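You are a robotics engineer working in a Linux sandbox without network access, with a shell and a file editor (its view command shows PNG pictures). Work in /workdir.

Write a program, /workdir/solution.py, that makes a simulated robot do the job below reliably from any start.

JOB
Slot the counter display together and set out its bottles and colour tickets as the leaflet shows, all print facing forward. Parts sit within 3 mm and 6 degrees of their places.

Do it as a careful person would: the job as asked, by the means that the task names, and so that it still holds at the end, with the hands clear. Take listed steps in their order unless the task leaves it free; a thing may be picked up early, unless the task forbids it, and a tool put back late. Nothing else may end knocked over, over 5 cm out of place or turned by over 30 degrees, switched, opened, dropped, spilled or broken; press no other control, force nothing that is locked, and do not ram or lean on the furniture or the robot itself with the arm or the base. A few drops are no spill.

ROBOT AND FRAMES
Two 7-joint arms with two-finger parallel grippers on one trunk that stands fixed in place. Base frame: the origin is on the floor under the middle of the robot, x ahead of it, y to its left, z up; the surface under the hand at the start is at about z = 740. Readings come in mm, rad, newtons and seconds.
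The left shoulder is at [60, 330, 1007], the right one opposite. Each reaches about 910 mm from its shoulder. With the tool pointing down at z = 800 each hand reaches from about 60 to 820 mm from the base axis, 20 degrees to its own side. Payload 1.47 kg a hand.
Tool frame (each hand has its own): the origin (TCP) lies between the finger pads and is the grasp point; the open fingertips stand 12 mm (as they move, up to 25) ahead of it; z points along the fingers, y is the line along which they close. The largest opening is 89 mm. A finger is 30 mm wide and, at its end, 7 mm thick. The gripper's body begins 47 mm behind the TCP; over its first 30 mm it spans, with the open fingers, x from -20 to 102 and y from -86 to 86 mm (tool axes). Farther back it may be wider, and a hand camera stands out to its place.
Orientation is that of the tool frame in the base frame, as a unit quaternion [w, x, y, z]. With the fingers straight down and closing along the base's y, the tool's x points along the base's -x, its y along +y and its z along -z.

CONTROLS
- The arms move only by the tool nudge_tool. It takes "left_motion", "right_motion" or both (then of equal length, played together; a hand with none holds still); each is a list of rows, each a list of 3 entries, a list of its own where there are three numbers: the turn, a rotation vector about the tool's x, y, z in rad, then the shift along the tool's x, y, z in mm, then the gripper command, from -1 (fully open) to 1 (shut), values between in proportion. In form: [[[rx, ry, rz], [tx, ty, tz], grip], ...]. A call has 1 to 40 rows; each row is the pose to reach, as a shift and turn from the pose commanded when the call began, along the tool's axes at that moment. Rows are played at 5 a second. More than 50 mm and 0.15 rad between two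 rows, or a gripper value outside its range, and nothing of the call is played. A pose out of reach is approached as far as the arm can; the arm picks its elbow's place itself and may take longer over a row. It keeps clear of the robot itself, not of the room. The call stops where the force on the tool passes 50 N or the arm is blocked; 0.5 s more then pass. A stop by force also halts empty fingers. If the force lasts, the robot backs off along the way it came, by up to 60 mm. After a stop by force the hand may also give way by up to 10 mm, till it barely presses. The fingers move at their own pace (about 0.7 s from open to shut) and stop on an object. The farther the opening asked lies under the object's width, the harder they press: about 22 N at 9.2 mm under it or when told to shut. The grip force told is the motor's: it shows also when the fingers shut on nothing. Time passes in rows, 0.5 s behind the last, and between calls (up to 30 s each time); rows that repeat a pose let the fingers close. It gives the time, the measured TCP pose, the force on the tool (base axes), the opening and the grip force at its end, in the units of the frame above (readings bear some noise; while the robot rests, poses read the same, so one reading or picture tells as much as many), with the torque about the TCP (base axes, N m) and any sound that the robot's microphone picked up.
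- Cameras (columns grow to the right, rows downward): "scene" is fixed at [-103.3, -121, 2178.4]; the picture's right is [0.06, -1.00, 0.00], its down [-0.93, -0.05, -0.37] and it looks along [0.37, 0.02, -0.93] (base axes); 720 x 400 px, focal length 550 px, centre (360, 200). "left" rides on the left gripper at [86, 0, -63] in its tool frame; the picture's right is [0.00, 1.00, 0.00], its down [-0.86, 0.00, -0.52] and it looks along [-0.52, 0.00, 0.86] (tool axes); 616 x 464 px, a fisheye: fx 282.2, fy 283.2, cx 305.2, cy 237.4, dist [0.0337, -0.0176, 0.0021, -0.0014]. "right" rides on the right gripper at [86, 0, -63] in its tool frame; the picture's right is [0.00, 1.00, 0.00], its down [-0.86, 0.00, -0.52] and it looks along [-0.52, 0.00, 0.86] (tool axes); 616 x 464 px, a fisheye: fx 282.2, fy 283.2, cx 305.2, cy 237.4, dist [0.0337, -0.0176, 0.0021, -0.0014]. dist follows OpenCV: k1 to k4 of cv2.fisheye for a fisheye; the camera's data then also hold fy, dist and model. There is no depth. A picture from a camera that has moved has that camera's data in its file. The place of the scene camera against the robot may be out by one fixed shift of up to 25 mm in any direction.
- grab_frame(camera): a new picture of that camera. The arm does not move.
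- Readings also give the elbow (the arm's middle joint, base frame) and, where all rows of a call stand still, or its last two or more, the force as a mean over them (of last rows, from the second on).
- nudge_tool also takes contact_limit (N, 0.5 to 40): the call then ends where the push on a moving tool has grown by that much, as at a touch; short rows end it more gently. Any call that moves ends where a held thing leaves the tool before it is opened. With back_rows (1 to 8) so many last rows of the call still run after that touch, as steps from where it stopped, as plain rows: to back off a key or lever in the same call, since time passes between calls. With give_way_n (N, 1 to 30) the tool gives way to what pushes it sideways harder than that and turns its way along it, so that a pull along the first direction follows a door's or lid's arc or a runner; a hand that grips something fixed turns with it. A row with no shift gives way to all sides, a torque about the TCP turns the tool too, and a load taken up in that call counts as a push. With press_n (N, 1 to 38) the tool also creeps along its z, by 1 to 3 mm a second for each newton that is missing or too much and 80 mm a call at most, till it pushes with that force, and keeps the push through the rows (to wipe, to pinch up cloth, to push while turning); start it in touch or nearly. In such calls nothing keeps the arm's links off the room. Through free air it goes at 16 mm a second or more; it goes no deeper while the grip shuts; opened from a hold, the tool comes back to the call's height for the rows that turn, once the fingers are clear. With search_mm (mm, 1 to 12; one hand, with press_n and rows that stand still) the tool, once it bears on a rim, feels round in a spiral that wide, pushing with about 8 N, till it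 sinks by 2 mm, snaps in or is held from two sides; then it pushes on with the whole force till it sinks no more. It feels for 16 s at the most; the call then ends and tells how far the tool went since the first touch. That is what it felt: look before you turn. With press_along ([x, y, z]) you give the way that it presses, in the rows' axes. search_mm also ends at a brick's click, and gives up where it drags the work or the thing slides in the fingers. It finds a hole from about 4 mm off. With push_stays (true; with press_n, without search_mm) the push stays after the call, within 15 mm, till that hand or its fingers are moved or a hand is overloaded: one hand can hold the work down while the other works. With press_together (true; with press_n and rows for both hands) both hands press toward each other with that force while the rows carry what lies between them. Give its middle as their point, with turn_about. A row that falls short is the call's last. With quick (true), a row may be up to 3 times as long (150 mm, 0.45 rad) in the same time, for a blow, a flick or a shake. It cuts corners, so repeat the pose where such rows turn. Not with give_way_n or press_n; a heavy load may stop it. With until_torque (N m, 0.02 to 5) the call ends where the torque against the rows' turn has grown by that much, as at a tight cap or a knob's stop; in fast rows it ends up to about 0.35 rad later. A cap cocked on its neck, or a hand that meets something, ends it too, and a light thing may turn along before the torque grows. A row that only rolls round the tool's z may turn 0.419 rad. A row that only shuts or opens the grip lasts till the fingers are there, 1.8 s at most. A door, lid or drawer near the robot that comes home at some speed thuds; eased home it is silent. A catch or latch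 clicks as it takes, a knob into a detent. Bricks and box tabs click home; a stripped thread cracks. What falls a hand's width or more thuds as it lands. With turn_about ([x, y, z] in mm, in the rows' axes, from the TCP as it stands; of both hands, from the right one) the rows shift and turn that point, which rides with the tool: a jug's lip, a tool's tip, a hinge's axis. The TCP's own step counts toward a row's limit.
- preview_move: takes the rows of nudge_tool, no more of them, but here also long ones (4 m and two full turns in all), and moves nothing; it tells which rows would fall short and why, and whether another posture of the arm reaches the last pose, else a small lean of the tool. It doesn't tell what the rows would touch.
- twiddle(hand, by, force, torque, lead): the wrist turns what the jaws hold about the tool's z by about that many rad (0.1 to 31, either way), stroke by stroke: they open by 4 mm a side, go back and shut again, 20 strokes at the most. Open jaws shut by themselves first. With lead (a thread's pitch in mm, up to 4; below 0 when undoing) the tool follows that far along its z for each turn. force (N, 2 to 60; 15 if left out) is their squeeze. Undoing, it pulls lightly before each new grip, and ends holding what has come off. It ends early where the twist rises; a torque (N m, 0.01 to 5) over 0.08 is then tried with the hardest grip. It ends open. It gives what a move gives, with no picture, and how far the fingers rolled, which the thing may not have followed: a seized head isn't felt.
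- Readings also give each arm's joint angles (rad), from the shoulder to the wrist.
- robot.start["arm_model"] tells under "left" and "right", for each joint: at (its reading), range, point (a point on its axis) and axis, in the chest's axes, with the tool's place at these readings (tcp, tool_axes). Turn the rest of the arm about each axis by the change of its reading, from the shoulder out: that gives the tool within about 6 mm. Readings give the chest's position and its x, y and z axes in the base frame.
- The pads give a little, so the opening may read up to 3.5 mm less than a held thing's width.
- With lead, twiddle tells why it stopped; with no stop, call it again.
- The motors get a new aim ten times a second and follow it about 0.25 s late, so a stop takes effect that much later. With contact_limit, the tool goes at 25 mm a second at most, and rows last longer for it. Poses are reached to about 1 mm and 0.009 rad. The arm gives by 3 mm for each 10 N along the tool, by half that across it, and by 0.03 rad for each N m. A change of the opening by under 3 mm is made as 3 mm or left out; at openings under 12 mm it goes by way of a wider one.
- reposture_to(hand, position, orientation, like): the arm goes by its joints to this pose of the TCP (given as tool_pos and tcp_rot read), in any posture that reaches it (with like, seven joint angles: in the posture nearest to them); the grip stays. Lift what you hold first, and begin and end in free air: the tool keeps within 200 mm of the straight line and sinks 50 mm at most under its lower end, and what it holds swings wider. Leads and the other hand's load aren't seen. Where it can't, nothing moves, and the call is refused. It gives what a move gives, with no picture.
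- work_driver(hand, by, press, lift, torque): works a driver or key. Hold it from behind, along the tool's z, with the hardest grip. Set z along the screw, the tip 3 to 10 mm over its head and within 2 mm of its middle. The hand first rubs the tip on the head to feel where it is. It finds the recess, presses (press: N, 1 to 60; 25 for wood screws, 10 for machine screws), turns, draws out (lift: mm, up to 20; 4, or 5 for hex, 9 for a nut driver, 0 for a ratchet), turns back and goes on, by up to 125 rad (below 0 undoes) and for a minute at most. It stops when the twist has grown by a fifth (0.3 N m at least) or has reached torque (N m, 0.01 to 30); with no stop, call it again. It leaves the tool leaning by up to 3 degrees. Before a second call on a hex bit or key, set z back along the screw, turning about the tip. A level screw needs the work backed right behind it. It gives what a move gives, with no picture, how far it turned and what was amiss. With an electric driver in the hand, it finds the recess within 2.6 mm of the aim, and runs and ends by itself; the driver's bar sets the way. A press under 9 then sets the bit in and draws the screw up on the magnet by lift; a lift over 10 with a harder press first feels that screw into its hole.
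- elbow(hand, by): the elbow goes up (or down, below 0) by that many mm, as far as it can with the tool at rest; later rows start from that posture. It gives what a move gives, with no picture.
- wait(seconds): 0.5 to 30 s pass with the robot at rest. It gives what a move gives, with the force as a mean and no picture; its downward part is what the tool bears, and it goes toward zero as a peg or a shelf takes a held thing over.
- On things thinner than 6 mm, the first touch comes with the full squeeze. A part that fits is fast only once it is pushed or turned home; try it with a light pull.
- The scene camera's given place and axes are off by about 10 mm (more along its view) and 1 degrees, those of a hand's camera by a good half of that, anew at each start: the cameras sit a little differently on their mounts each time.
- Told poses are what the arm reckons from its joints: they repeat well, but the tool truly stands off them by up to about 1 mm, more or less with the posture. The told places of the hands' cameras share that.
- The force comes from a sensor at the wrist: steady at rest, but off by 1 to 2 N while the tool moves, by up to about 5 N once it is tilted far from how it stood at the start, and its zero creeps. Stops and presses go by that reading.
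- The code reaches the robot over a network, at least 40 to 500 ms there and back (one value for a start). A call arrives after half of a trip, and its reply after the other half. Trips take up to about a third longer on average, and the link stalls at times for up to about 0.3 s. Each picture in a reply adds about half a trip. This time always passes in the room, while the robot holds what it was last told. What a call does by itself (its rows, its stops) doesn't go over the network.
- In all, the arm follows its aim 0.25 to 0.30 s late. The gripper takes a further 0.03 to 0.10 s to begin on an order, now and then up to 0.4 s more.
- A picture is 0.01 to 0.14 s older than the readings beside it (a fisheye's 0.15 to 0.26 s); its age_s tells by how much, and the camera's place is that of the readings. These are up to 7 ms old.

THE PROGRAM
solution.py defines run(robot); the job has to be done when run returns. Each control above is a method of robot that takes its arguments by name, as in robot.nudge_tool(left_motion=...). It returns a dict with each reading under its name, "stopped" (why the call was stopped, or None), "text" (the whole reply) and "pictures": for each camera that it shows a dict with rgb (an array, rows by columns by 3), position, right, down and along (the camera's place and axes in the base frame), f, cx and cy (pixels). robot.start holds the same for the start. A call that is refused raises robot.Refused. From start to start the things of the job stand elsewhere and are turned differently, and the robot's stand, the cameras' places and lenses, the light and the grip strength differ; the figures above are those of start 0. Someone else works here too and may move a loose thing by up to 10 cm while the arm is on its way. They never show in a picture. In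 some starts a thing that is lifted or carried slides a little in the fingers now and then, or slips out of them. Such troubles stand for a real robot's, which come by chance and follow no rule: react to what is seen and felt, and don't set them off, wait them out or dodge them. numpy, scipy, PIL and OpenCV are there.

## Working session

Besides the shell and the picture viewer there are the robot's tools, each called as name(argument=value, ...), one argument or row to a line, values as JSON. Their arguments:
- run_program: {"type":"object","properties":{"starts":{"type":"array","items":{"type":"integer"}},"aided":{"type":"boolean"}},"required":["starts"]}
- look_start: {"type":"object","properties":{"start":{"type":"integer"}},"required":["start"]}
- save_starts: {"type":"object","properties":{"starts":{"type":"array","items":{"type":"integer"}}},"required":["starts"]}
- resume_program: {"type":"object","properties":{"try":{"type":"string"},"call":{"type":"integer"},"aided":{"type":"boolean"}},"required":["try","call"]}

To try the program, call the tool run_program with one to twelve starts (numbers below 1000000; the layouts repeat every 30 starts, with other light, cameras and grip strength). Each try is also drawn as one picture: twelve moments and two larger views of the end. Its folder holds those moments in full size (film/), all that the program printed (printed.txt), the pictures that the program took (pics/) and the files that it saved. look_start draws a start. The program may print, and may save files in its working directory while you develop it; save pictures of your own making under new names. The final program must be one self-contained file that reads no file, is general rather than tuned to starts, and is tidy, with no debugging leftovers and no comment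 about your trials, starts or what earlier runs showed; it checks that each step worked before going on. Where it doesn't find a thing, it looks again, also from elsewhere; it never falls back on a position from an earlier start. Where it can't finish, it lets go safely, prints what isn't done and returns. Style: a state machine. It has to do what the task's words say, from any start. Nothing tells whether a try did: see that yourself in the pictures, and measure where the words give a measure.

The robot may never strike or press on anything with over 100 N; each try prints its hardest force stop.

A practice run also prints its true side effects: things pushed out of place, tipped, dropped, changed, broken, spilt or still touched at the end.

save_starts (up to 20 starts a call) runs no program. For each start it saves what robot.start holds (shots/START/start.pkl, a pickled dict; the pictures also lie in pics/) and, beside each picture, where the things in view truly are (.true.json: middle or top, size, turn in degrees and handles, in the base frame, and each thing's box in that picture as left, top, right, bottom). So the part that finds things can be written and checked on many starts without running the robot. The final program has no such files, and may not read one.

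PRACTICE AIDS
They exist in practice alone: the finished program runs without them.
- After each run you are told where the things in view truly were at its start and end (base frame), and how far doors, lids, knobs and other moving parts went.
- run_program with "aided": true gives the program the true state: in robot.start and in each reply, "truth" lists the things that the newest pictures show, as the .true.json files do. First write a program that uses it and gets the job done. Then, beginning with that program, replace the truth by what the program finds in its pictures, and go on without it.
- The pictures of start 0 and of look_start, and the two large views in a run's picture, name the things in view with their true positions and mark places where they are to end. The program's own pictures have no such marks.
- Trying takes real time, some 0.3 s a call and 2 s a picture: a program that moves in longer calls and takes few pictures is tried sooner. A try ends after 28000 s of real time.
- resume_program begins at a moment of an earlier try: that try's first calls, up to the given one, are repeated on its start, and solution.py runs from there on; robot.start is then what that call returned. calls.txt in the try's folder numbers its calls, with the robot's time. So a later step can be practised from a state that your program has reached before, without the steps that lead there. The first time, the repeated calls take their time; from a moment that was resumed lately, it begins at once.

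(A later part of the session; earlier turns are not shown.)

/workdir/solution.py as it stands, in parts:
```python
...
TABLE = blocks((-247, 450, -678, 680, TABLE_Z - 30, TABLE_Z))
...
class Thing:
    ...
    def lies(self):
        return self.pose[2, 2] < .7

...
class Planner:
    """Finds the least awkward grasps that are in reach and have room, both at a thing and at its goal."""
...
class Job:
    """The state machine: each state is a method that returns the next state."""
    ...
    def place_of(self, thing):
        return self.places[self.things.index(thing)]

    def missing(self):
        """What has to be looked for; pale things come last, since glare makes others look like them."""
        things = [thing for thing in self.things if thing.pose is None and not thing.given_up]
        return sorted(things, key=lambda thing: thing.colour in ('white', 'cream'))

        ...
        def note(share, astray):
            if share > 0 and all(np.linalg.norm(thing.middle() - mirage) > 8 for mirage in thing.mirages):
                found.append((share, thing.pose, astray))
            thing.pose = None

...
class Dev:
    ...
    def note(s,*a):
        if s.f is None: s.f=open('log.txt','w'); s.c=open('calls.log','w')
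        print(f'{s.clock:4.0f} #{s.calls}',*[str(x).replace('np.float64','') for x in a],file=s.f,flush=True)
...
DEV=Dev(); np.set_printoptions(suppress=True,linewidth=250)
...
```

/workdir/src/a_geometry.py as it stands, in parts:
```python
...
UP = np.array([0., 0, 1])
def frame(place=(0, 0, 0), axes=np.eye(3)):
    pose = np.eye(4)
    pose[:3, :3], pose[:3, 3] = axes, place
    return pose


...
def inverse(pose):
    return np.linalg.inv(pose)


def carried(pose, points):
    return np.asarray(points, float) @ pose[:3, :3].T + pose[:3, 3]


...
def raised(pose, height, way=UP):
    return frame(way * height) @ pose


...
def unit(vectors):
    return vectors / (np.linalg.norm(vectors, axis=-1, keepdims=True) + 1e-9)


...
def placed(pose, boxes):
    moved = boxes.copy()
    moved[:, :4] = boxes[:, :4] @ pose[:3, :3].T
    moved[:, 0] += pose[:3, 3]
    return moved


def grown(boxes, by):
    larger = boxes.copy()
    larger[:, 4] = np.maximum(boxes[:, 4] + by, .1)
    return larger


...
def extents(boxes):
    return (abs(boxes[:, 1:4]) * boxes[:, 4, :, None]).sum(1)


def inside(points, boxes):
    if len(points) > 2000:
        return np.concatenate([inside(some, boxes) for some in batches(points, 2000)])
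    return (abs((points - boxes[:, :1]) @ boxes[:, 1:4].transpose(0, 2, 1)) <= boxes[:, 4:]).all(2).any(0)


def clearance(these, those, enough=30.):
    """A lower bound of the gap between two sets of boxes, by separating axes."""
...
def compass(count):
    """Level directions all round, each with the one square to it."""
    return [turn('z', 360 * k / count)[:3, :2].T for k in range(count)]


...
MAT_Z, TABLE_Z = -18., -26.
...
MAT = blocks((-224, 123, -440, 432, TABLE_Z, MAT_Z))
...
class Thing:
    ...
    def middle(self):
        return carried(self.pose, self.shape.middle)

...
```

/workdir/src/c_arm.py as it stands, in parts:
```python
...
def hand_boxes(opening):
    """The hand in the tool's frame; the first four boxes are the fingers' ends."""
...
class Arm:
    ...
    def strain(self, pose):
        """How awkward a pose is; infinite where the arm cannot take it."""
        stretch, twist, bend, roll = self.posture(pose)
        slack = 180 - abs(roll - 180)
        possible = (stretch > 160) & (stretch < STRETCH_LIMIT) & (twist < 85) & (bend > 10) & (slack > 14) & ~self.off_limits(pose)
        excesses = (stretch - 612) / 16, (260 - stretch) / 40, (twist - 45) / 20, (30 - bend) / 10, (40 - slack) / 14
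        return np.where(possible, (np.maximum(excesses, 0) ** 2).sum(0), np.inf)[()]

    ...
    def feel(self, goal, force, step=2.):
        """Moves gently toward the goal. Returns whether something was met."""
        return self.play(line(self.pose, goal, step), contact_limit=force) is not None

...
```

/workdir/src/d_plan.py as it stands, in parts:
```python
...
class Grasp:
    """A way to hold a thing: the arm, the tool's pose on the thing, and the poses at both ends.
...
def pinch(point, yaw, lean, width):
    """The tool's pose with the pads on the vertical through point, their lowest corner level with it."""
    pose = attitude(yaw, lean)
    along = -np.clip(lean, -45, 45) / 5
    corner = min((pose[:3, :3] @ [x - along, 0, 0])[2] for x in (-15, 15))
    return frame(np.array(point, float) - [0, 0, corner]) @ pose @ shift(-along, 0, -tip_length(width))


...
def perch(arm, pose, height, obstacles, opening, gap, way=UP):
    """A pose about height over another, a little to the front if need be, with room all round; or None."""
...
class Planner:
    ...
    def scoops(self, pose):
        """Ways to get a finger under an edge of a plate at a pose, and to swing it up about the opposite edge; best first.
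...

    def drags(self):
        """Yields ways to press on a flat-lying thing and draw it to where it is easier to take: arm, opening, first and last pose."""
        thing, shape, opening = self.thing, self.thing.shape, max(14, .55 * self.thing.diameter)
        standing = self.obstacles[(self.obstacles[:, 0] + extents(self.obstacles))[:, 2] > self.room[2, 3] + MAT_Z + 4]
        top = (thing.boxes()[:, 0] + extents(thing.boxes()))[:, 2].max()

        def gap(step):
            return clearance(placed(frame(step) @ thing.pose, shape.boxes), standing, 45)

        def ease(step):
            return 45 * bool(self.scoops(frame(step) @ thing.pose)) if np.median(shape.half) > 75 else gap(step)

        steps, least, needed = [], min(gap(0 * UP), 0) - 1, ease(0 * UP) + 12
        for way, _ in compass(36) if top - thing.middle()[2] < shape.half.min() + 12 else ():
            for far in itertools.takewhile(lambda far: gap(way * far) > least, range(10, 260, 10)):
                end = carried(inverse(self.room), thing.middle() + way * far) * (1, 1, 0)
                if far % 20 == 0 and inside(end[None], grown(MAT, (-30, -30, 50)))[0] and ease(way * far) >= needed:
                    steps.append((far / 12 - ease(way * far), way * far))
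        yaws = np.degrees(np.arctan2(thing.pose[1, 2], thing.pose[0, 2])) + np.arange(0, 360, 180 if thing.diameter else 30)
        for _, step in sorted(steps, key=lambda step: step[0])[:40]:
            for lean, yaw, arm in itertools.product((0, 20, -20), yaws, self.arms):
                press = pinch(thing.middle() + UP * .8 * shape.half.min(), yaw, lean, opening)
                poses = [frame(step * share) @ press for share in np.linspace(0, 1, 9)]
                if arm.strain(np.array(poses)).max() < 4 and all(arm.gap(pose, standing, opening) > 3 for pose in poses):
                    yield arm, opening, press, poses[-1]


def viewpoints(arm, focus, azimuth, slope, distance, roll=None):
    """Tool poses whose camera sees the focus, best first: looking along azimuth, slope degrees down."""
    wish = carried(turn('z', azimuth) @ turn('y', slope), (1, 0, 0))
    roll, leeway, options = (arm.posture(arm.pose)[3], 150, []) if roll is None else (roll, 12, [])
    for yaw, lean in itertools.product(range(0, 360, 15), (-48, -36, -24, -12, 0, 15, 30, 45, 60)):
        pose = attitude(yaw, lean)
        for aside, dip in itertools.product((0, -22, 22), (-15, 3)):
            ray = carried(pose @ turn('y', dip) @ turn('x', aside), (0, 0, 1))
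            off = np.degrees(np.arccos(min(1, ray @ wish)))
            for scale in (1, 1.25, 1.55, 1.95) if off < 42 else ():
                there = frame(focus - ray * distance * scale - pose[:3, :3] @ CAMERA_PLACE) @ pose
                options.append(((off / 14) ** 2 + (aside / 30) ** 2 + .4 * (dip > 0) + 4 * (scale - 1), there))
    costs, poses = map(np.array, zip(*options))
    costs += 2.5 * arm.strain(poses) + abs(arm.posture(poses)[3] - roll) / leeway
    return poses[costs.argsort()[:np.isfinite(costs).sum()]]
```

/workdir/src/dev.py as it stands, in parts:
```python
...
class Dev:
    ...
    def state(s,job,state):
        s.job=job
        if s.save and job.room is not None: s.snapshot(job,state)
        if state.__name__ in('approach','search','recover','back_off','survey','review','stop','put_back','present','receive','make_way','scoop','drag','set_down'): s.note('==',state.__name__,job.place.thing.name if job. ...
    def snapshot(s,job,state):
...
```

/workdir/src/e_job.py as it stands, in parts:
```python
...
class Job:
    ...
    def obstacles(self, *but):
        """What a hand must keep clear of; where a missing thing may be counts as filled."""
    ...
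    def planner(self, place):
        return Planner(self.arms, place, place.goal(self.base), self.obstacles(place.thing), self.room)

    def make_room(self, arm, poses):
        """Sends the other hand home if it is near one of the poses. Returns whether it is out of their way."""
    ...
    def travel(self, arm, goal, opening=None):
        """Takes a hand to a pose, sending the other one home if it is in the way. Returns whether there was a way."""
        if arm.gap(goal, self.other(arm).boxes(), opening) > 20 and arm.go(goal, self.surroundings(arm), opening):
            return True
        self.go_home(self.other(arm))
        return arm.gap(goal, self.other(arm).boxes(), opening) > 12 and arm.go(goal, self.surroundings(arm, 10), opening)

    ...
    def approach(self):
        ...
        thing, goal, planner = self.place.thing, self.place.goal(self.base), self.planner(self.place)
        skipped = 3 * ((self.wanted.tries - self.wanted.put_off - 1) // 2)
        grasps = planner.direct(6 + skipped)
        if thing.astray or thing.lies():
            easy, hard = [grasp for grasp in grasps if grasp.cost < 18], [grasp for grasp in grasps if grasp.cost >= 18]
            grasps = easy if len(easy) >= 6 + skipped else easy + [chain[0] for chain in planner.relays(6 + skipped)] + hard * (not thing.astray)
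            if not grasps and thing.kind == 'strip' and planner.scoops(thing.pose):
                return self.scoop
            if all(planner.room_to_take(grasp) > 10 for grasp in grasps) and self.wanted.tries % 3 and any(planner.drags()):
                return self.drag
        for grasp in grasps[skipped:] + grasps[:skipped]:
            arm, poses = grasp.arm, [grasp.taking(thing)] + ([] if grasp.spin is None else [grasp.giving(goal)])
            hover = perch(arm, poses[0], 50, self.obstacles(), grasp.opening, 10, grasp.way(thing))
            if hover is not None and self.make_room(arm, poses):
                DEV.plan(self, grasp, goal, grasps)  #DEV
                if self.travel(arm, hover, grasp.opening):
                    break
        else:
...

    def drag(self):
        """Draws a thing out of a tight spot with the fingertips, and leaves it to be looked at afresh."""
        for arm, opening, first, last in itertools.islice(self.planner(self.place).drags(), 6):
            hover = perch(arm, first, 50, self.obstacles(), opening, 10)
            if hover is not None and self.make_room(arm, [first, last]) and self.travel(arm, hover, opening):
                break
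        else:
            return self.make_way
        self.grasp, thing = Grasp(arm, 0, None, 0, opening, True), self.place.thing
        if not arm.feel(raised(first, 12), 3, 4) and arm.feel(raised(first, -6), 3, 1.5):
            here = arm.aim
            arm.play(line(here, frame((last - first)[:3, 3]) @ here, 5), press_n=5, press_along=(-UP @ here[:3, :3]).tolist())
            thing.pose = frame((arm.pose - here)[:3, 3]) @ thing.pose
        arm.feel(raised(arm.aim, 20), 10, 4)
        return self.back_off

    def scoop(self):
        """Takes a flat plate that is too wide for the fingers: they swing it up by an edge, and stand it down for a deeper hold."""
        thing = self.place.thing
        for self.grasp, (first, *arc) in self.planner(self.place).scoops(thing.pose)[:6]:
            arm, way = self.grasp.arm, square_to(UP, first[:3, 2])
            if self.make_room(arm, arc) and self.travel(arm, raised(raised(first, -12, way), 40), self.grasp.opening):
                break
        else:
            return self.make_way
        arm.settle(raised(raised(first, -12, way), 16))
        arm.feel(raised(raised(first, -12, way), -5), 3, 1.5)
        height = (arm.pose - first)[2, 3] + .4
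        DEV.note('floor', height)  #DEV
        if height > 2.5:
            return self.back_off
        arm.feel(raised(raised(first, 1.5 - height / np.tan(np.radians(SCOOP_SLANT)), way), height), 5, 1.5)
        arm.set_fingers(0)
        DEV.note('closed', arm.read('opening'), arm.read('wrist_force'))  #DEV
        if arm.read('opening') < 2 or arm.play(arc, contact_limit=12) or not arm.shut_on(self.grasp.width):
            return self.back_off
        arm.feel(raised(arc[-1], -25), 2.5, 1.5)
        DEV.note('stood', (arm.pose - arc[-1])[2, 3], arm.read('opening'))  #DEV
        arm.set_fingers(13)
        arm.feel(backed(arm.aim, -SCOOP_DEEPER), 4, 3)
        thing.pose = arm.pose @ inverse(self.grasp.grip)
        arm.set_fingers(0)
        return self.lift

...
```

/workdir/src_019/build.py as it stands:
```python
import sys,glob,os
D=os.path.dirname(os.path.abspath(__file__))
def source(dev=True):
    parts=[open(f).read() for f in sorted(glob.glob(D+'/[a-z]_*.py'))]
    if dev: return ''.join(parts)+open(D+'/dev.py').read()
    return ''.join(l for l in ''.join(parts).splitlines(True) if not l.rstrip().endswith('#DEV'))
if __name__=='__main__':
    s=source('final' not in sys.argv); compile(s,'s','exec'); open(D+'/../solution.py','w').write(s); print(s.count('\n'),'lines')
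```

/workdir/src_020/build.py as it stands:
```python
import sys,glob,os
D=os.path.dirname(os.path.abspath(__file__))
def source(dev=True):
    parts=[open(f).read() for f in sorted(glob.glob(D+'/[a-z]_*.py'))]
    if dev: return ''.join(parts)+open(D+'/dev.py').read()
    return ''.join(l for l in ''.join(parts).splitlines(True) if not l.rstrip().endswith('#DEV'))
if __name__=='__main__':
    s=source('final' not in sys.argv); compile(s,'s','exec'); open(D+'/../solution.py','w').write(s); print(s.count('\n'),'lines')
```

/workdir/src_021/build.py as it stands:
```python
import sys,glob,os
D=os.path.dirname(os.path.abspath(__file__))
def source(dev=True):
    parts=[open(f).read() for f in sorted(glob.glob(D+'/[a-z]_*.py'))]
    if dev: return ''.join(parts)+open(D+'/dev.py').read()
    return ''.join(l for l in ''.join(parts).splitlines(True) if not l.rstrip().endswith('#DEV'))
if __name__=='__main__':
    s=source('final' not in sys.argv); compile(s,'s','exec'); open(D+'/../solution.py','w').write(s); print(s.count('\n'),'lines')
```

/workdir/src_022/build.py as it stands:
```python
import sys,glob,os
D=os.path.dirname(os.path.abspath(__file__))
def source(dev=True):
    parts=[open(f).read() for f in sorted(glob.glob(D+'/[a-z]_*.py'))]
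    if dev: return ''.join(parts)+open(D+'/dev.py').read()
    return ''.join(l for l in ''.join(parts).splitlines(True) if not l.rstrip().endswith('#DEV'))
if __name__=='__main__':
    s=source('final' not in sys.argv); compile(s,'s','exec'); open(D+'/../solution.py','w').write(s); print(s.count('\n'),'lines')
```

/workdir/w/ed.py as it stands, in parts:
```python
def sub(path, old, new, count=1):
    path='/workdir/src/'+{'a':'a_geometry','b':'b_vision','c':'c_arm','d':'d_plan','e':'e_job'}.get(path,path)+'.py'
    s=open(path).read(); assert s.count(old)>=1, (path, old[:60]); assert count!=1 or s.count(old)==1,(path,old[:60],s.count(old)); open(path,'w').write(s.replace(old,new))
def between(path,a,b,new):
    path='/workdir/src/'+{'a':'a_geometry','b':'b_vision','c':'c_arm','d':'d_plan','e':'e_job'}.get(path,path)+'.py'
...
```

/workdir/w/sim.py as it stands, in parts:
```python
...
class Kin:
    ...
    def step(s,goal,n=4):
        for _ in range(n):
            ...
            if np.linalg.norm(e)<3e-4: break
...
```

run_program(
  starts=[31,35],
  aided=true,
)

```text
start 31: the program ran to its end; ended at 199 s after 93 calls; force stops 0; side effects: none; picture: runs/024_start31/film.png
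truly, at the start (base frame, mm): stepped side panel middle [702.0, -75.0, 819.0], turned -90.0 degrees; stepped side panel middle [702.0, -121.0, 819.0], turned -90.0 degrees; tall header sign middle [775.0, 385.0, 828.0], turned -90.0 degrees; low front sign middle [740.0, 385.0, 770.0], turned -90.0 degrees; cross rail middle [702.0, 385.0, 764.0], turned -90.0 degrees; cross rail middle [664.0, 385.0, 764.0], turned -90.0 degrees; cream display tier middle [598.0, 385.0, 754.0], turned -90.0 degrees; small dummy bottle middle [557.0, 16.0, 800.0], turned -98.0 degrees; small dummy bottle middle [501.0, -65.0, 800.0], turned -100.0 degrees; small dummy bottle middle [564.0, -302.0, 800.0], turned -31.0 degrees; small dummy bottle middle [779.0, -312.0, 800.0], turned 55.0 degrees; gold display tier middle [509.0, 395.0, 754.0], turned -84.0 degrees; tall dummy bottle middle [677.0, -272.0, 812.0], turned -135.0 degrees; tall dummy bottle middle [742.0, -193.0, 812.0], turned -90.0 degrees; tall dummy bottle middle [563.0, -189.0, 812.0], turned -114.0 degrees; tall dummy bottle middle [585.0, -412.0, 758.0], turned 172.0 degrees
truly, at the end (base frame, mm): stepped side panel middle [702.0, -75.0, 819.0], turned -90.0 degrees; stepped side panel middle [702.0, -121.0, 819.0], turned -90.0 degrees; tall header sign middle [775.0, 385.0, 828.0], turned -90.0 degrees; low front sign middle [740.0, 385.0, 770.0], turned -90.0 degrees; cross rail middle [702.0, 385.0, 764.0], turned -90.0 degrees; cross rail middle [664.0, 385.0, 764.0], turned -90.0 degrees; cream display tier middle [598.0, 385.0, 754.0], turned -90.0 degrees; small dummy bottle middle [557.0, 16.0, 800.0], turned -98.0 degrees; small dummy bottle middle [501.0, -65.0, 800.0], turned -100.0 degrees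; small dummy bottle middle [564.0, -302.0, 800.0], turned -31.0 degrees; small dummy bottle middle [779.0, -312.0, 800.0], turned 55.0 degrees; gold display tier middle [516.0, 422.0, 754.0], turned -84.0 degrees; tall dummy bottle middle [677.0, -272.0, 812.0], turned -135.0 degrees; tall dummy bottle middle [742.0, -193.0, 812.0], turned -90.0 degrees; tall dummy bottle middle [563.0, -189.0, 812.0], turned -114.0 degrees; tall dummy bottle middle [585.0, -412.0, 758.0], turned 172.0 degrees
not done: left side panel, right side panel, middle rail, rear rail, front sign, header sign, cream tier, gold tier, tall amber bottle, tall blue bottle, tall white bottle, tall black bottle, small amber bottle, small blue bottle, small white bottle, small black bottle, amber ticket, blue ticket, white ticket, black ticket

start 35: the program ran to its end; ended at 234 s after 106 calls; force stops 0; side effects: none; picture: runs/024_start35/film.png
truly, at the start (base frame, mm): stepped side panel middle [702.0, -75.0, 819.0], turned -90.0 degrees; stepped side panel middle [702.0, -121.0, 819.0], turned -90.0 degrees; tall header sign middle [775.0, 385.0, 828.0], turned -90.0 degrees; low front sign middle [740.0, 385.0, 770.0], turned -90.0 degrees; cross rail middle [702.0, 385.0, 764.0], turned -90.0 degrees; cross rail middle [664.0, 385.0, 764.0], turned -90.0 degrees; cream display tier middle [598.0, 385.0, 754.0], turned -90.0 degrees; small dummy bottle middle [559.0, 8.0, 800.0], turned -89.0 degrees; small dummy bottle middle [551.0, -114.0, 800.0], turned -46.0 degrees; small dummy bottle middle [747.0, -320.0, 800.0], turned 127.0 degrees; small dummy bottle middle [690.0, -160.0, 800.0], turned 52.0 degrees; gold display tier middle [516.0, 385.0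, 754.0], turned -90.0 degrees; tall dummy bottle middle [642.0, -409.0, 758.0], turned 179.0 degrees; tall dummy bottle middle [788.0, -228.0, 812.0], turned -84.0 degrees; tall dummy bottle middle [644.0, -237.0, 812.0], turned -58.0 degrees; tall dummy bottle middle [470.0, 35.0, 812.0], turned -45.0 degrees
truly, at the end (base frame, mm): stepped side panel middle [702.0, -75.0, 819.0], turned -90.0 degrees; stepped side panel middle [702.0, -121.0, 819.0], turned -90.0 degrees; tall header sign middle [775.0, 385.0, 828.0], turned -90.0 degrees; low front sign middle [740.0, 385.0, 770.0], turned -90.0 degrees; cross rail middle [702.0, 385.0, 764.0], turned -90.0 degrees; cross rail middle [664.0, 385.0, 764.0], turned -90.0 degrees; cream display tier middle [598.0, 385.0, 754.0], turned -90.0 degrees; small dummy bottle middle [559.0, 8.0, 800.0], turned -89.0 degrees; small dummy bottle middle [551.0, -114.0, 800.0], turned -46.0 degrees; small dummy bottle middle [747.0, -320.0, 800.0], turned 127.0 degrees; small dummy bottle middle [690.0, -160.0, 800.0], turned 52.0 degrees; gold display tier middle [514.0, 379.0, 754.0], turned -90.0 degrees; tall dummy bottle middle [642.0, -409.0, 758.0], turned 179.0 degrees; tall dummy bottle middle [788.0, -228.0, 812.0], turned -84.0 degrees; tall dummy bottle middle [644.0, -237.0, 812.0], turned -58.0 degrees; tall dummy bottle middle [470.0, 35.0, 812.0], turned -45.0 degrees
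not done: left side panel, right side panel, middle rail, rear rail, front sign, header sign, cream tier, gold tier, tall amber bottle, tall blue bottle, tall white bottle, tall black bottle, small amber bottle, small blue bottle, small white bottle, small black bottle, amber ticket, blue ticket, white ticket, black ticket
```

```bash
cd /workdir; for s in 31 35; do grep -v "^.*found" runs/024_start$s/log.txt | cut -c1-200; tail -12 runs/024_start$s/calls.log | cut -c1-260; done
```

```text
   1 #1 begin
  27 #11 base 10 [(0.89), (0.89)]
  27 #11 == survey  real 26
 116 #63 cal 0.93 8 7 [683.17  95.89 766.13] [ 0.7  3.5 -0.3] [-4.8  5.7 -0.8  1.3 -2.7 -7. ] [ 4.8  5.4 -0.6 -4.5  6.8  1.5] view err [0.15 0.08 0.1  0.26 0.43 0.27]
 116 #63 marks ('amber', 'blue', 'white', 'black') {'amber': array([6.8, 0. , 0. , 0. ]), 'blue': array([0. , 6.4, 0. , 0. ]), 'white': array([0. , 0. , 7.7, 2.8]), 'black': array([0. , 0. , 0. , 1.8]
 116 #63 == drag tall black bottle real 180
 116 #63 == drag tall black bottle real 180
 116 #63 == drag gold tier real 180
 116 #63 NOTE drag gold tier [510. 396. 754.] [13. 48.  0.] along 0.93 0
 162 #69 == back_off gold tier real 224
 162 #69 NOTE back off gold tier
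 164 #70 == search gold tier real 225
 187 #86 == stop gold tier real 252
 199 #93 END ['left side panel', 'right side panel', 'middle rail', 'rear rail', 'front sign', 'header sign', 'cream tier', 'gold tier', 'tall amber bottle', 'tall blue bottle', 'tall white bottle', '
78 176.4 nudge_tool left 9 None [481.9, 374.3, 946.8] [0.101, -0.255, -0.052, 2.445, -0.541, 0.819, -1.698] [37.9, 335.0, 1304.0] F [-0.6, -1.8, 0.1] [0.27, -0.09, 0.05] 13.9 None
81 181.8 nudge_tool left 16 None [388.2, 491.5, 928.5] [-0.113, -0.339, -0.447, 2.485, 0.113, 0.96, -1.604] [4.9, 347.0, 1299.0] F [0.3, 0.2, -0.3] [-0.03, 0.03, -0.03] 13.9 None
82 183.2 reposture_to left 0 None [388.1, 491.2, 928.6] [-0.553, -0.305, -0.03, 2.482, 0.276, 0.984, -1.738] [26.9, 311.0, 1301.9] F [0.1, 0.2, -0.1] [-0.04, 0.0, -0.02] 13.9 None
83 185.2 nudge_tool left 7 None [347.2, 544.3, 920.7] [-0.644, -0.384, -0.25, 2.628, 0.56, 0.878, -1.763] [2.0, 302.9, 1298.1] F [0.5, -0.6, -0.3] [0.06, 0.02, -0.01] 13.9 None
84 186.3 nudge_tool left 2 None [346.4, 542.8, 889.6] [-0.614, -0.321, -0.269, 2.667, 0.621, 0.794, -1.84] [16.0, 315.9, 1301.2] F [0.5, -0.5, -0.2] [0.05, 0.02, 0.0] 13.9 None
87 192.8 nudge_tool left 5 None [336.5, 436.1, 1003.6] [-0.724, -0.826, 0.182, 2.646, 0.354, 1.164, -0.965] [-68.9, 203.0, 1243.9] F [0.1, -0.7, -0.1] [0.11, -0.02, 0.02] 13.9 None
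88 194.0 reposture_to left 0 None [336.3, 436.2, 1003.7] [-0.489, -0.813, 0.0, 2.655, 0.192, 1.121, -0.819] [-96.1, 246.9, 1247.0] F [0.5, -0.6, 0.1] [0.1, 0.05, 0.01] 13.9 None
89 195.2 nudge_tool left 2 None [331.0, 393.7, 1049.0] [-0.492, -0.843, 0.138, 2.512, 0.192, 1.335, -0.579] [-99.1, 237.0, 1240.9] F [-0.2, -0.7, 0.0] [0.1, -0.04, 0.01] 13.9 None
90 196.3 reposture_to left 0 None [330.7, 394.0, 1049.5] [-0.271, -0.833, -0.012, 2.515, 0.061, 1.318, -0.445] [-115.0, 282.1, 1243.1] F [0.0, -0.6, -0.1] [0.1, -0.02, 0.01] 13.9 None
91 197.3 nudge_tool left 2 None [326.8, 350.1, 1093.5] [-0.272, -0.763, 0.12, 2.318, 0.091, 1.534, -0.239] [-97.2, 279.0, 1255.0] F [0.0, -0.3, -0.3] [0.05, -0.01, 0.0] 13.9 None
92 198.4 reposture_to left 0 None [326.7, 350.4, 1093.4] [-0.084, -0.754, 0.003, 2.32, 0.005, 1.529, -0.138] [-102.0, 315.9, 1256.0] F [-0.1, -0.2, -0.3] [0.05, -0.03, 0.01] 13.9 None
93 199.3 nudge_tool left 1 None [325.0, 329.8, 1117.6] [-0.091, -0.707, 0.056, 2.211, 0.037, 1.627, -0.042] [-88.9, 313.0, 1264.0] F [-0.1, -0.2, -0.2] [0.04, -0.02, 0.0] 13.9 None
   1 #1 begin
  26 #11 base 10 [(0.92)]
  26 #11 == survey  real 24
 111 #63 cal 0.94 8 7 [682.39  96.   767.44] [0.6 2.8 2. ] [-0.7  1.7  3.9  7.4 -2.1 -9.2] [ 4.8  1.5  7.8  7.  -6.2  3.9] view err [0.12 0.15 0.15 0.48 0.33 0.29]
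 111 #63 marks ('amber', 'blue', 'white', 'black') {'amber': array([5.7, 0. , 0. , 0. ]), 'blue': array([0. , 5.7, 0. , 0. ]), 'white': array([0. , 0. , 6.6, 2.4]), 'black': array([0. , 0. , 0. , 2.6]
 111 #63 == drag tall amber bottle real 155
 111 #63 == drag tall amber bottle real 155
 111 #63 == drag gold tier real 156
 111 #63 NOTE drag gold tier [515. 385. 755.] [-25. -43.   0.] along 0.87 0
 157 #69 == back_off gold tier real 195
 157 #69 NOTE back off gold tier
 158 #70 == search gold tier real 196
 216 #96 == stop gold tier real 259
 234 #106 END ['left side panel', 'right side panel', 'middle rail', 'rear rail', 'front sign', 'header sign', 'cream tier', 'gold tier', 'tall amber bottle', 'tall blue bottle', 'tall white bottle', 
93 213.1 reposture_to left 0 None [378.2, 415.9, 911.9] [-0.377, -0.394, 0.0, 2.597, 0.234, 0.976, -1.84] [1.0, 305.9, 1298.1] F [-0.4, -0.3, 0.0] [0.06, -0.07, 0.02] 13.6 None
94 215.3 nudge_tool left 8 None [347.8, 485.4, 891.7] [-0.489, -0.396, -0.297, 2.709, 0.545, 0.88, -1.916] [-6.0, 312.1, 1297.0] F [-0.6, -0.7, 0.7] [0.13, -0.05, 0.08] 13.6 None
97 223.7 reposture_to left 0 None [347.7, 485.2, 892.0] [-0.723, -0.377, -0.066, 2.698, 0.639, 0.929, -1.991] [13.1, 293.9, 1299.0] F [-0.7, -0.6, 0.8] [0.13, -0.06, 0.08] 13.6 None
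98 225.2 nudge_tool left 4 None [340.3, 432.8, 967.2] [-0.787, -0.792, 0.199, 2.737, 0.52, 1.093, -1.379] [-54.9, 200.0, 1249.0] F [-0.3, -0.4, 0.7] [0.09, -0.02, 0.03] 13.6 None
99 226.3 reposture_to left 0 None [340.4, 432.7, 967.0] [-0.525, -0.778, -0.024, 2.751, 0.337, 1.019, -1.223] [-86.0, 246.9, 1253.0] F [-0.2, -0.5, 0.9] [0.1, 0.0, 0.03] 13.6 None
100 228.1 nudge_tool left 2 None [336.6, 408.3, 1004.8] [-0.553, -0.852, 0.105, 2.663, 0.304, 1.173, -0.972] [-95.0, 228.0, 1238.9] F [0.1, -0.2, 0.8] [0.05, 0.02, 0.0] 13.6 None
101 229.1 reposture_to left 0 None [337.5, 408.1, 1004.5] [-0.394, -0.845, -0.014, 2.667, 0.194, 1.141, -0.862] [-110.1, 260.0, 1241.1] F [0.1, -0.6, 0.9] [0.11, 0.03, 0.02] 13.6 None
102 230.1 nudge_tool left 2 None [332.3, 382.3, 1042.2] [-0.417, -0.857, 0.108, 2.545, 0.185, 1.309, -0.644] [-108.9, 249.1, 1238.0] F [-0.1, -0.6, 0.5] [0.09, -0.02, 0.01] 13.6 None
103 231.0 reposture_to left 0 None [332.6, 382.3, 1042.3] [-0.255, -0.85, -0.003, 2.546, 0.086, 1.292, -0.536] [-119.9, 284.1, 1240.1] F [0.0, -0.3, 0.4] [0.06, 0.01, 0.0] 13.6 None
104 232.0 nudge_tool left 2 None [328.9, 355.7, 1079.7] [-0.276, -0.798, 0.103, 2.386, 0.101, 1.464, -0.342] [-105.1, 278.0, 1249.1] F [-0.2, -0.2, 0.3] [0.04, -0.03, 0.0] 13.6 None
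105 233.0 reposture_to left 0 None [329.1, 355.7, 1079.4] [-0.113, -0.789, 0.0, 2.388, 0.021, 1.459, -0.251] [-110.1, 311.1, 1250.9] F [0.1, -0.2, 0.5] [0.05, 0.02, 0.01] 13.6 None
106 234.0 nudge_tool left 2 None [325.4, 330.0, 1117.4] [-0.141, -0.703, 0.086, 2.206, 0.056, 1.632, -0.066] [-87.1, 304.1, 1263.9] F [0.3, -0.5, 0.1] [0.08, 0.03, 0.0] 13.6 None
```

```bash
cd /workdir && for s in 31 35; do awk '$1>=64 && $1<=71' runs/024_start$s/calls.log | cut -c1-330; sed -n 66,70p runs/024_start$s/calls.txt | cut -c1-400; done
```

```text
64 150.8 nudge_tool left 18 None [477.3, 384.4, 885.6] [0.157, -0.058, -0.286, 2.354, -0.017, 0.834, -2.009] [95.0, 339.0, 1301.8] F [0.2, -0.2, 0.0] [0.04, 0.02, 0.01] 13.9 None
65 152.4 nudge_tool left 4 None [509.9, 396.4, 834.1] [0.129, 0.154, -0.278, 2.281, 0.068, 0.709, -2.513] [155.9, 332.0, 1289.0] F [0.1, -0.4, 0.1] [0.08, -0.01, 0.01] 13.9 None
66 155.0 nudge_tool left 10 3 [509.0, 395.6, 796.7] [0.113, 0.237, -0.257, 2.304, 0.11, 0.606, -2.539] [178.9, 329.9, 1280.0] F [0.0, -0.1, -0.2] [0.03, -0.02, 0.01] 13.9 None
67 157.7 nudge_tool left 13 3 [509.9, 396.3, 785.4] [0.105, 0.269, -0.248, 2.304, 0.124, 0.576, -2.552] [187.0, 329.0, 1276.0] F [-0.4, -0.3, 1.5] [0.02, 0.03, 0.0] 13.9 stopped in row 10 (left hand): the force on the tool changed by as much as was asked; the commanded pose now lies on the row's line, as far along as the tool go
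68 160.4 nudge_tool left 10 None [521.9, 442.8, 785.0] [0.014, 0.326, -0.253, 2.22, 0.152, 0.607, -2.665] [202.0, 341.1, 1268.0] F [-3.4, -4.6, 6.8] [-0.06, -0.01, 0.01] 13.9 None
69 162.2 nudge_tool left 6 10 [522.6, 444.5, 802.7] [0.019, 0.284, -0.264, 2.215, 0.124, 0.651, -2.648] [191.1, 341.0, 1273.9] F [0.0, -0.1, -0.4] [0.04, -0.01, 0.0] 13.9 None
70 163.7 nudge_tool left 4 None [522.6, 444.4, 802.6] [0.019, 0.284, -0.264, 2.215, 0.126, 0.651, -2.648] [191.1, 341.0, 1273.9] F [-0.1, -0.1, -0.3] [0.03, -0.02, 0.0] 13.9 None
71 166.7 nudge_tool right 11 None [369.8, -349.2, 1084.5] [-0.335, -0.641, 0.171, 2.276, 0.143, 1.436, -0.559] [-63.1, -278.2, 1273.0] F [0.0, -0.1, -0.1] [0.01, -0.01, 0.0] 29.9 None
66 155.0 s nudge_tool
67 157.7 s nudge_tool
68 160.4 s nudge_tool
69 162.2 s nudge_tool
70 163.7 s nudge_tool
64 146.3 nudge_tool left 18 None [504.9, 383.2, 849.9] [0.154, 0.105, -0.272, 2.285, 0.037, 0.759, -2.025] [142.1, 332.1, 1293.0] F [-0.1, 0.0, 0.4] [0.0, -0.02, 0.0] 13.6 None
65 147.1 nudge_tool left 1 None [515.2, 385.0, 835.6] [0.138, 0.164, -0.26, 2.26, 0.059, 0.726, -2.154] [158.9, 330.0, 1288.1] F [0.0, -0.2, 0.3] [0.04, -0.01, 0.0] 13.6 None
66 149.7 nudge_tool left 10 3 [515.2, 385.0, 796.9] [0.124, 0.253, -0.241, 2.279, 0.098, 0.621, -2.178] [183.0, 327.0, 1278.3] F [0.0, 0.0, 0.3] [0.01, -0.01, 0.01] 13.6 None
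67 152.3 nudge_tool left 12 3 [515.5, 384.9, 785.0] [0.117, 0.281, -0.232, 2.283, 0.11, 0.59, -2.189] [191.0, 326.9, 1274.1] F [-0.7, -0.5, 3.0] [-0.03, -0.08, 0.02] 13.6 stopped in row 10 (left hand): the force on the tool changed by as much as was asked; the commanded pose now lies on the row's line, as far along as the tool g
68 154.9 nudge_tool left 10 None [490.8, 342.2, 785.0] [0.187, 0.206, -0.209, 2.391, 0.077, 0.548, -2.072] [169.9, 320.0, 1283.0] F [1.1, 2.8, 5.0] [-0.04, -0.07, 0.04] 13.2 None
69 156.7 nudge_tool left 6 10 [490.1, 341.6, 803.0] [0.19, 0.159, -0.213, 2.386, 0.054, 0.604, -2.054] [157.0, 322.8, 1287.8] F [-0.3, -0.2, 0.1] [0.03, -0.04, 0.0] 13.6 None
70 158.1 nudge_tool left 4 None [490.1, 341.6, 802.9] [0.19, 0.159, -0.213, 2.386, 0.054, 0.604, -2.054] [157.0, 322.8, 1287.8] F [-0.2, -0.3, 0.1] [0.05, -0.04, 0.0] 13.6 None
71 160.8 nudge_tool left 10 None [465.9, 341.2, 952.4] [0.188, -0.197, -0.204, 2.29, -0.049, 1.047, -1.977] [55.2, 342.3, 1304.0] F [0.0, -0.1, 0.1] [0.03, 0.0, 0.01] 13.6 None
66 149.7 s nudge_tool
67 152.3 s nudge_tool
68 154.9 s nudge_tool
69 156.7 s nudge_tool
70 158.1 s nudge_tool
```

```bash
cd /workdir/w && cat ed.py && python - <<'E'
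from ed import *
between('d',"    def drags(self):","def viewpoints(",'''    def pushes(self):
        """Yields ways to push a flat-lying thing to where it is easier to take: the arm, its first and its last pose."""
        thing, shape, boxes = self.thing, self.thing.shape, self.thing.boxes()
        standing = self.obstacles[(self.obstacles[:, 0] + extents(self.obstacles))[:, 2] > self.room[2, 3] + MAT_Z + 4]
        rise = (boxes[:, 0] + extents(boxes))[:, 2].max() - thing.middle()[2]

        def gap(step):
            return clearance(placed(frame(step), boxes), standing, 45)

        def ease(step):
            return 45 * bool(self.scoops(frame(step) @ thing.pose)) if np.median(shape.half) > 75 else gap(step)

        steps, least, needed = [], min(gap(0 * UP), 0) - 1, ease(0 * UP) + 12
        for way, _ in compass(36) if rise < shape.half.min() + 12 else ():
            for far in itertools.takewhile(lambda far: gap(way * far) > least, range(10, 260, 10)):
                end = carried(inverse(self.room), thing.middle() + way * far) * (1, 1, 0)
                if far % 20 == 0 and inside(end[None], grown(MAT, (-30, -30, 50)))[0] and ease(way * far) >= needed:
                    steps.append((far / 12 - ease(way * far), way, far))
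        for _, way, far in sorted(steps, key=lambda step: step[0])[:40]:
            for lean, yaw, arm in itertools.product((0, 20, -20), range(0, 360, 90), self.arms):
                pose = pinch(thing.middle() - UP * min(rise, 9), np.degrees(np.arctan2(way[1], way[0])) + yaw, lean, 0)
                back = next(back for back in itertools.count(10, 3) if clearance(placed(raised(pose, -back, way), hand_boxes(0)), boxes) > 4)
                poses = np.array([raised(pose, along - back, way) for along in np.linspace(0, far + 4, 9)])
                if arm.strain(poses).max() < 4 and all(arm.gap(pose, standing, 0) > 2 for pose in poses):
                    yield arm, poses[0], poses[-1]


''')
between('e',"    def drag(self):","    def scoop(self):",'''    def push(self):
        """Pushes a thing out of a tight spot with shut fingers, and leaves it to be looked at afresh."""
        for arm, first, last in itertools.islice(self.planner(self.place).pushes(), 6):
            hover = perch(arm, first, 50, self.obstacles(), 0, 10)
            if hover is not None and self.make_room(arm, [first, last]) and self.travel(arm, hover, 0):
                break
        else:
            return self.make_way
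        self.grasp, thing = Grasp(arm, 0, None, 0, 0, True), self.place.thing
        arm.feel(raised(first, 12), 3, 4)
        height = 1 + (arm.pose - first)[2, 3] if arm.feel(raised(first, -3), 3, 1.5) else -2
        if height < 4:
            arm.feel(raised(first, height), 5, 2)
            arm.feel(raised(last, height), 8, 3)
            thing.pose = frame((arm.pose - first)[:3, 3]) @ thing.pose
        arm.feel(raised(raised(arm.aim, 20), 3, unit((first - last)[:3, 3])), 10, 4)
        return self.back_off

''')
sub('e',"any(planner.drags()):\n                return self.drag","any(planner.pushes()):\n                return self.push")
E
grep -n "asked_opening = opening or\|opening or" ../src/*.py; sed -i "s/'scoop','drag'/'scoop','push'/" ../src/dev.py; sed -i 's/for arm,o,a,b in S.itertools.islice(P.drags(),2): print(.drag.,arm.name,o,/for arm,a,b in S.itertools.islice(P.pushes(),2): print("push",arm.name,/' t12.py
```

```text
def sub(path, old, new, count=1):
    path='/workdir/src/'+{'a':'a_geometry','b':'b_vision','c':'c_arm','d':'d_plan','e':'e_job'}.get(path,path)+'.py'
    s=open(path).read(); assert s.count(old)>=1, (path, old[:60]); assert count!=1 or s.count(old)==1,(path,old[:60],s.count(old)); open(path,'w').write(s.replace(old,new))
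def between(path,a,b,new):
    path='/workdir/src/'+{'a':'a_geometry','b':'b_vision','c':'c_arm','d':'d_plan','e':'e_job'}.get(path,path)+'.py'
    s=open(path).read(); i=s.index(a); j=s.index(b,i); open(path,'w').write(s[:i]+new+s[j:])
../src/c_arm.py:172:        legs = self.route(goal, obstacles, max(self.read('opening'), opening or 0))
../src/c_arm.py:174:            self.asked_opening = opening or self.asked_opening
```

```bash
cd /workdir/w && python - <<'E'
from ed import *
sub('c',"self.asked_opening = opening or self.asked_opening","self.asked_opening = self.asked_opening if opening is None else opening")
E
cat > h4.py <<'E'
def run(robot):
    job=Job(robot); choose=job.choose; todo=[]
    def forced(P):
        thing=t=P.thing; boxes=t.boxes(); rise=(boxes[:,0]+extents(boxes))[:,2].max()-t.middle()[2]
        standing=P.obstacles[(P.obstacles[:,0]+extents(P.obstacles))[:,2]>P.room[2,3]+MAT_Z+4]
        axis=t.pose[:3,2] if t.diameter else t.pose[:3,1]
        ways=[w for w,_ in compass(36)]; far=40
        ways.sort(key=lambda w:abs(w@axis)*(1 if len(todo)==2 else -1))
        for way in ways:
            if min(clearance(placed(frame(way*far*s)@t.pose,t.shape.boxes),standing) for s in(.5,1))<6: continue
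            if not inside((carried(inverse(P.room),t.middle()+way*far)*(1,1,0))[None],grown(TABLE,(-60,-60,80)))[0]: continue
            for lean, yaw, arm in itertools.product((0, 20, -20), range(0, 360, 90), P.arms):
                pose = pinch(thing.middle() - UP * min(rise, 9), np.degrees(np.arctan2(way[1], way[0])) + yaw, lean, 0)
                back = next(back for back in itertools.count(10, 3) if clearance(placed(raised(pose, -back, way), hand_boxes(0)), boxes) > 4)
                poses = np.array([raised(pose, along - back, way) for along in np.linspace(0, far + 4, 9)])
                if arm.strain(poses).max() < 4 and all(arm.gap(pose, standing, 0) > 2 for pose in poses):
                    DEV.note('NOTE push',t.name,t.middle().round(),(way*far).round(),'along',round(abs(way@axis),2),lean,yaw); yield arm, poses[0], poses[-1]; return
    Planner.pushes=forced
    def pick():
        if job.missing(): return job.search
        if not todo:
            b=[t for t in job.things if t.kind=='bottle' and t.lies()]
            todo.extend([None,job.things[7],*b,*b])
        t=todo.pop()
        if t is None: return job.stop
        job.place=job.wanted=job.place_of(t); job.place.tries=1
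        return job.push
    pick.__name__='choose'; job.choose=pick; job.make_way=pick
    job.run(job.raise_arms)
E
cd .. && python src/build.py && cd w && python t12.py 022_128:1181 022_128:1253 022_134:812 021_122:467; cd .. && cat w/h4.py >> solution.py
```

```text
2488 lines
small white bottle [-127.3  -60.3   -2.2] False 3 0
push left [-134.2   67.1   13.3] [-133.8 -156.9   12.9] [ 0.  0. -1.]
push right [-134.2   67.1   13.3] [-133.8 -156.9   12.9] [ 0.  0. -1.]
0 s
small white bottle [-136.2  -59.8   -2.3] False 5 0
push left [-138.5  -80.9   12.9] [-139.   163.    13.3] [ 0.  0. -1.]
push left [-138.5  -80.9   12.9] [-139.   163.    13.3] [ 0.  0. -1.]
0 s
small blue bottle [-135.7 -144.    -2.2] False 2 0
push left [-122.8  -17.8   13.2] [-122.8 -161.8   13.2] [ 0.  0. -1.]
push right [-122.8  -17.8   13.2] [-122.8 -161.8   13.2] [ 0.  0. -1.]
0 s
header sign [-45.2 311.4  -5.5] True 2 0
scoop 7.6 left [  0. 120.  55.] [ 11.6 444.4  13.8] [ 0.  -0.8 -0.6] 4.542685730161395
scoop 7.9 left [  0. 120.  30.] [-13.4 444.9  12.4] [ 0.  -0.8 -0.6] 4.025302811537642
scoop 8.0 left [  0. 120.  30.] [-13.4 444.9  12.4] [ 0.  -0.8 -0.6] 4.025302811537642
20 s
```

run_program(
  starts=[31,35,38],
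  aided=true,
)

```text
start 31: the program ran to its end; ended at 440 s after 160 calls; force stops 0; side effects: none; picture: runs/025_start31/film.png
truly, at the start (base frame, mm): stepped side panel middle [702.0, -75.0, 819.0], turned -90.0 degrees; stepped side panel middle [702.0, -121.0, 819.0], turned -90.0 degrees; tall header sign middle [775.0, 385.0, 828.0], turned -90.0 degrees; low front sign middle [740.0, 385.0, 770.0], turned -90.0 degrees; cross rail middle [702.0, 385.0, 764.0], turned -90.0 degrees; cross rail middle [664.0, 385.0, 764.0], turned -90.0 degrees; cream display tier middle [598.0, 385.0, 754.0], turned -90.0 degrees; small dummy bottle middle [557.0, 16.0, 800.0], turned -98.0 degrees; small dummy bottle middle [501.0, -65.0, 800.0], turned -100.0 degrees; small dummy bottle middle [564.0, -302.0, 800.0], turned -31.0 degrees; small dummy bottle middle [779.0, -312.0, 800.0], turned 55.0 degrees; gold display tier middle [509.0, 395.0, 754.0], turned -84.0 degrees; tall dummy bottle middle [677.0, -272.0, 812.0], turned -135.0 degrees; tall dummy bottle middle [742.0, -193.0, 812.0], turned -90.0 degrees; tall dummy bottle middle [563.0, -189.0, 812.0], turned -114.0 degrees; tall dummy bottle middle [585.0, -412.0, 758.0], turned 172.0 degrees
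truly, at the end (base frame, mm): stepped side panel middle [702.0, -75.0, 819.0], turned -90.0 degrees; stepped side panel middle [702.0, -121.0, 819.0], turned -90.0 degrees; tall header sign middle [775.0, 385.0, 828.0], turned -90.0 degrees; low front sign middle [740.0, 385.0, 770.0], turned -90.0 degrees; cross rail middle [702.0, 385.0, 764.0], turned -90.0 degrees; cross rail middle [664.0, 385.0, 764.0], turned -90.0 degrees; cream display tier middle [598.0, 385.0, 754.0], turned -90.0 degrees; small dummy bottle middle [557.0, 16.0, 800.0], turned -98.0 degrees; small dummy bottle middle [501.0, -65.0, 800.0], turned -100.0 degrees; small dummy bottle middle [564.0, -302.0, 800.0], turned -31.0 degrees; small dummy bottle middle [779.0, -312.0, 800.0], turned 55.0 degrees; gold display tier middle [524.0, 422.0, 754.0], turned -84.0 degrees; tall dummy bottle middle [677.0, -272.0, 812.0], turned -135.0 degrees; tall dummy bottle middle [742.0, -193.0, 812.0], turned -90.0 degrees; tall dummy bottle middle [563.0, -189.0, 812.0], turned -114.0 degrees; tall dummy bottle middle [611.0, -452.0, 758.0], turned -12.0 degrees
the tall black bottle was not found
not done: left side panel, right side panel, middle rail, rear rail, front sign, header sign, cream tier, gold tier, tall amber bottle, tall blue bottle, tall white bottle, tall black bottle, small amber bottle, small blue bottle, small white bottle, small black bottle, amber ticket, blue ticket, white ticket, black ticket

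start 35: the program ran to its end; ended at 379 s after 157 calls; force stops 0; side effects: none; picture: runs/025_start35/film.png
truly, at the start (base frame, mm): stepped side panel middle [702.0, -75.0, 819.0], turned -90.0 degrees; stepped side panel middle [702.0, -121.0, 819.0], turned -90.0 degrees; tall header sign middle [775.0, 385.0, 828.0], turned -90.0 degrees; low front sign middle [740.0, 385.0, 770.0], turned -90.0 degrees; cross rail middle [702.0, 385.0, 764.0], turned -90.0 degrees; cross rail middle [664.0, 385.0, 764.0], turned -90.0 degrees; cream display tier middle [598.0, 385.0, 754.0], turned -90.0 degrees; small dummy bottle middle [559.0, 8.0, 800.0], turned -89.0 degrees; small dummy bottle middle [551.0, -114.0, 800.0], turned -46.0 degrees; small dummy bottle middle [747.0, -320.0, 800.0], turned 127.0 degrees; small dummy bottle middle [690.0, -160.0, 800.0], turned 52.0 degrees; gold display tier middle [516.0, 385.0, 754.0], turned -90.0 degrees; tall dummy bottle middle [642.0, -409.0, 758.0], turned 179.0 degrees; tall dummy bottle middle [788.0, -228.0, 812.0], turned -84.0 degrees; tall dummy bottle middle [644.0, -237.0, 812.0], turned -58.0 degrees; tall dummy bottle middle [470.0, 35.0, 812.0], turned -45.0 degrees
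truly, at the end (base frame, mm): stepped side panel middle [702.0, -75.0, 819.0], turned -90.0 degrees; stepped side panel middle [702.0, -121.0, 819.0], turned -90.0 degrees; tall header sign middle [775.0, 385.0, 828.0], turned -90.0 degrees; low front sign middle [740.0, 385.0, 770.0], turned -90.0 degrees; cross rail middle [702.0, 385.0, 764.0], turned -90.0 degrees; cross rail middle [664.0, 385.0, 764.0], turned -90.0 degrees; cream display tier middle [598.0, 385.0, 754.0], turned -90.0 degrees; small dummy bottle middle [559.0, 8.0, 800.0], turned -89.0 degrees; small dummy bottle middle [551.0, -114.0, 800.0], turned -46.0 degrees; small dummy bottle middle [747.0, -320.0, 800.0], turned 127.0 degrees; small dummy bottle middle [690.0, -160.0, 800.0], turned 52.0 degrees; gold display tier middle [516.0, 423.0, 754.0], turned -90.0 degrees; tall dummy bottle middle [642.0, -409.0, 758.0], turned 179.0 degrees; tall dummy bottle middle [788.0, -228.0, 812.0], turned -84.0 degrees; tall dummy bottle middle [644.0, -237.0, 812.0], turned -58.0 degrees; tall dummy bottle middle [470.0, 35.0, 812.0], turned -45.0 degrees
not done: left side panel, right side panel, middle rail, rear rail, front sign, header sign, cream tier, gold tier, tall amber bottle, tall blue bottle, tall white bottle, tall black bottle, small amber bottle, small blue bottle, small white bottle, small black bottle, amber ticket, blue ticket, white ticket, black ticket

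start 38: the program ran to its end; ended at 613 s after 214 calls; force stops 0; side effects: none; picture: runs/025_start38/film.png
truly, at the start (base frame, mm): stepped side panel middle [652.0, -25.0, 819.0], turned -90.0 degrees; stepped side panel middle [652.0, -71.0, 819.0], turned -90.0 degrees; tall header sign middle [725.0, 435.0, 828.0], turned -90.0 degrees; low front sign middle [690.0, 435.0, 770.0], turned -90.0 degrees; cross rail middle [652.0, 435.0, 764.0], turned -90.0 degrees; cross rail middle [614.0, 435.0, 764.0], turned -90.0 degrees; cream display tier middle [548.0, 435.0, 754.0], turned -90.0 degrees; small dummy bottle middle [528.0, -49.0, 800.0], turned 11.0 degrees; small dummy bottle middle [462.0, -3.0, 800.0], turned -48.0 degrees; small dummy bottle middle [597.0, -348.0, 756.0], turned 0.0 degrees; small dummy bottle middle [523.0, -150.0, 800.0], turned -58.0 degrees; gold display tier middle [466.0, 435.0, 754.0], turned -90.0 degrees; tall dummy bottle middle [439.0, -212.0, 812.0], turned -116.0 degrees; tall dummy bottle middle [655.0, -119.0, 812.0], turned 35.0 degrees; tall dummy bottle middle [509.0, -231.0, 812.0], turned -25.0 degrees; tall dummy bottle middle [742.0, -250.0, 812.0], turned 83.0 degrees
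truly, at the end (base frame, mm): stepped side panel middle [652.0, -25.0, 819.0], turned -90.0 degrees; stepped side panel middle [652.0, -71.0, 819.0], turned -90.0 degrees; tall header sign middle [725.0, 435.0, 828.0], turned -90.0 degrees; low front sign middle [690.0, 435.0, 770.0], turned -90.0 degrees; cross rail middle [652.0, 435.0, 764.0], turned -90.0 degrees; cross rail middle [614.0, 435.0, 764.0], turned -90.0 degrees; cream display tier middle [548.0, 435.0, 754.0], turned -90.0 degrees; small dummy bottle middle [528.0, -49.0, 800.0], turned 11.0 degrees; small dummy bottle middle [462.0, -3.0, 800.0], turned -48.0 degrees; small dummy bottle middle [642.0, -347.0, 756.0], turned 180.0 degrees; small dummy bottle middle [523.0, -150.0, 800.0], turned -58.0 degrees; gold display tier middle [466.0, 473.0, 754.0], turned -90.0 degrees; tall dummy bottle middle [439.0, -212.0, 812.0], turned -116.0 degrees; tall dummy bottle middle [655.0, -119.0, 812.0], turned 35.0 degrees; tall dummy bottle middle [509.0, -231.0, 812.0], turned -25.0 degrees; tall dummy bottle middle [742.0, -250.0, 812.0], turned 83.0 degrees
not done: left side panel, right side panel, middle rail, rear rail, front sign, header sign, cream tier, gold tier, tall amber bottle, tall blue bottle, tall white bottle, tall black bottle, small amber bottle, small blue bottle, small white bottle, small black bottle, amber ticket, blue ticket, white ticket, black ticket
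```

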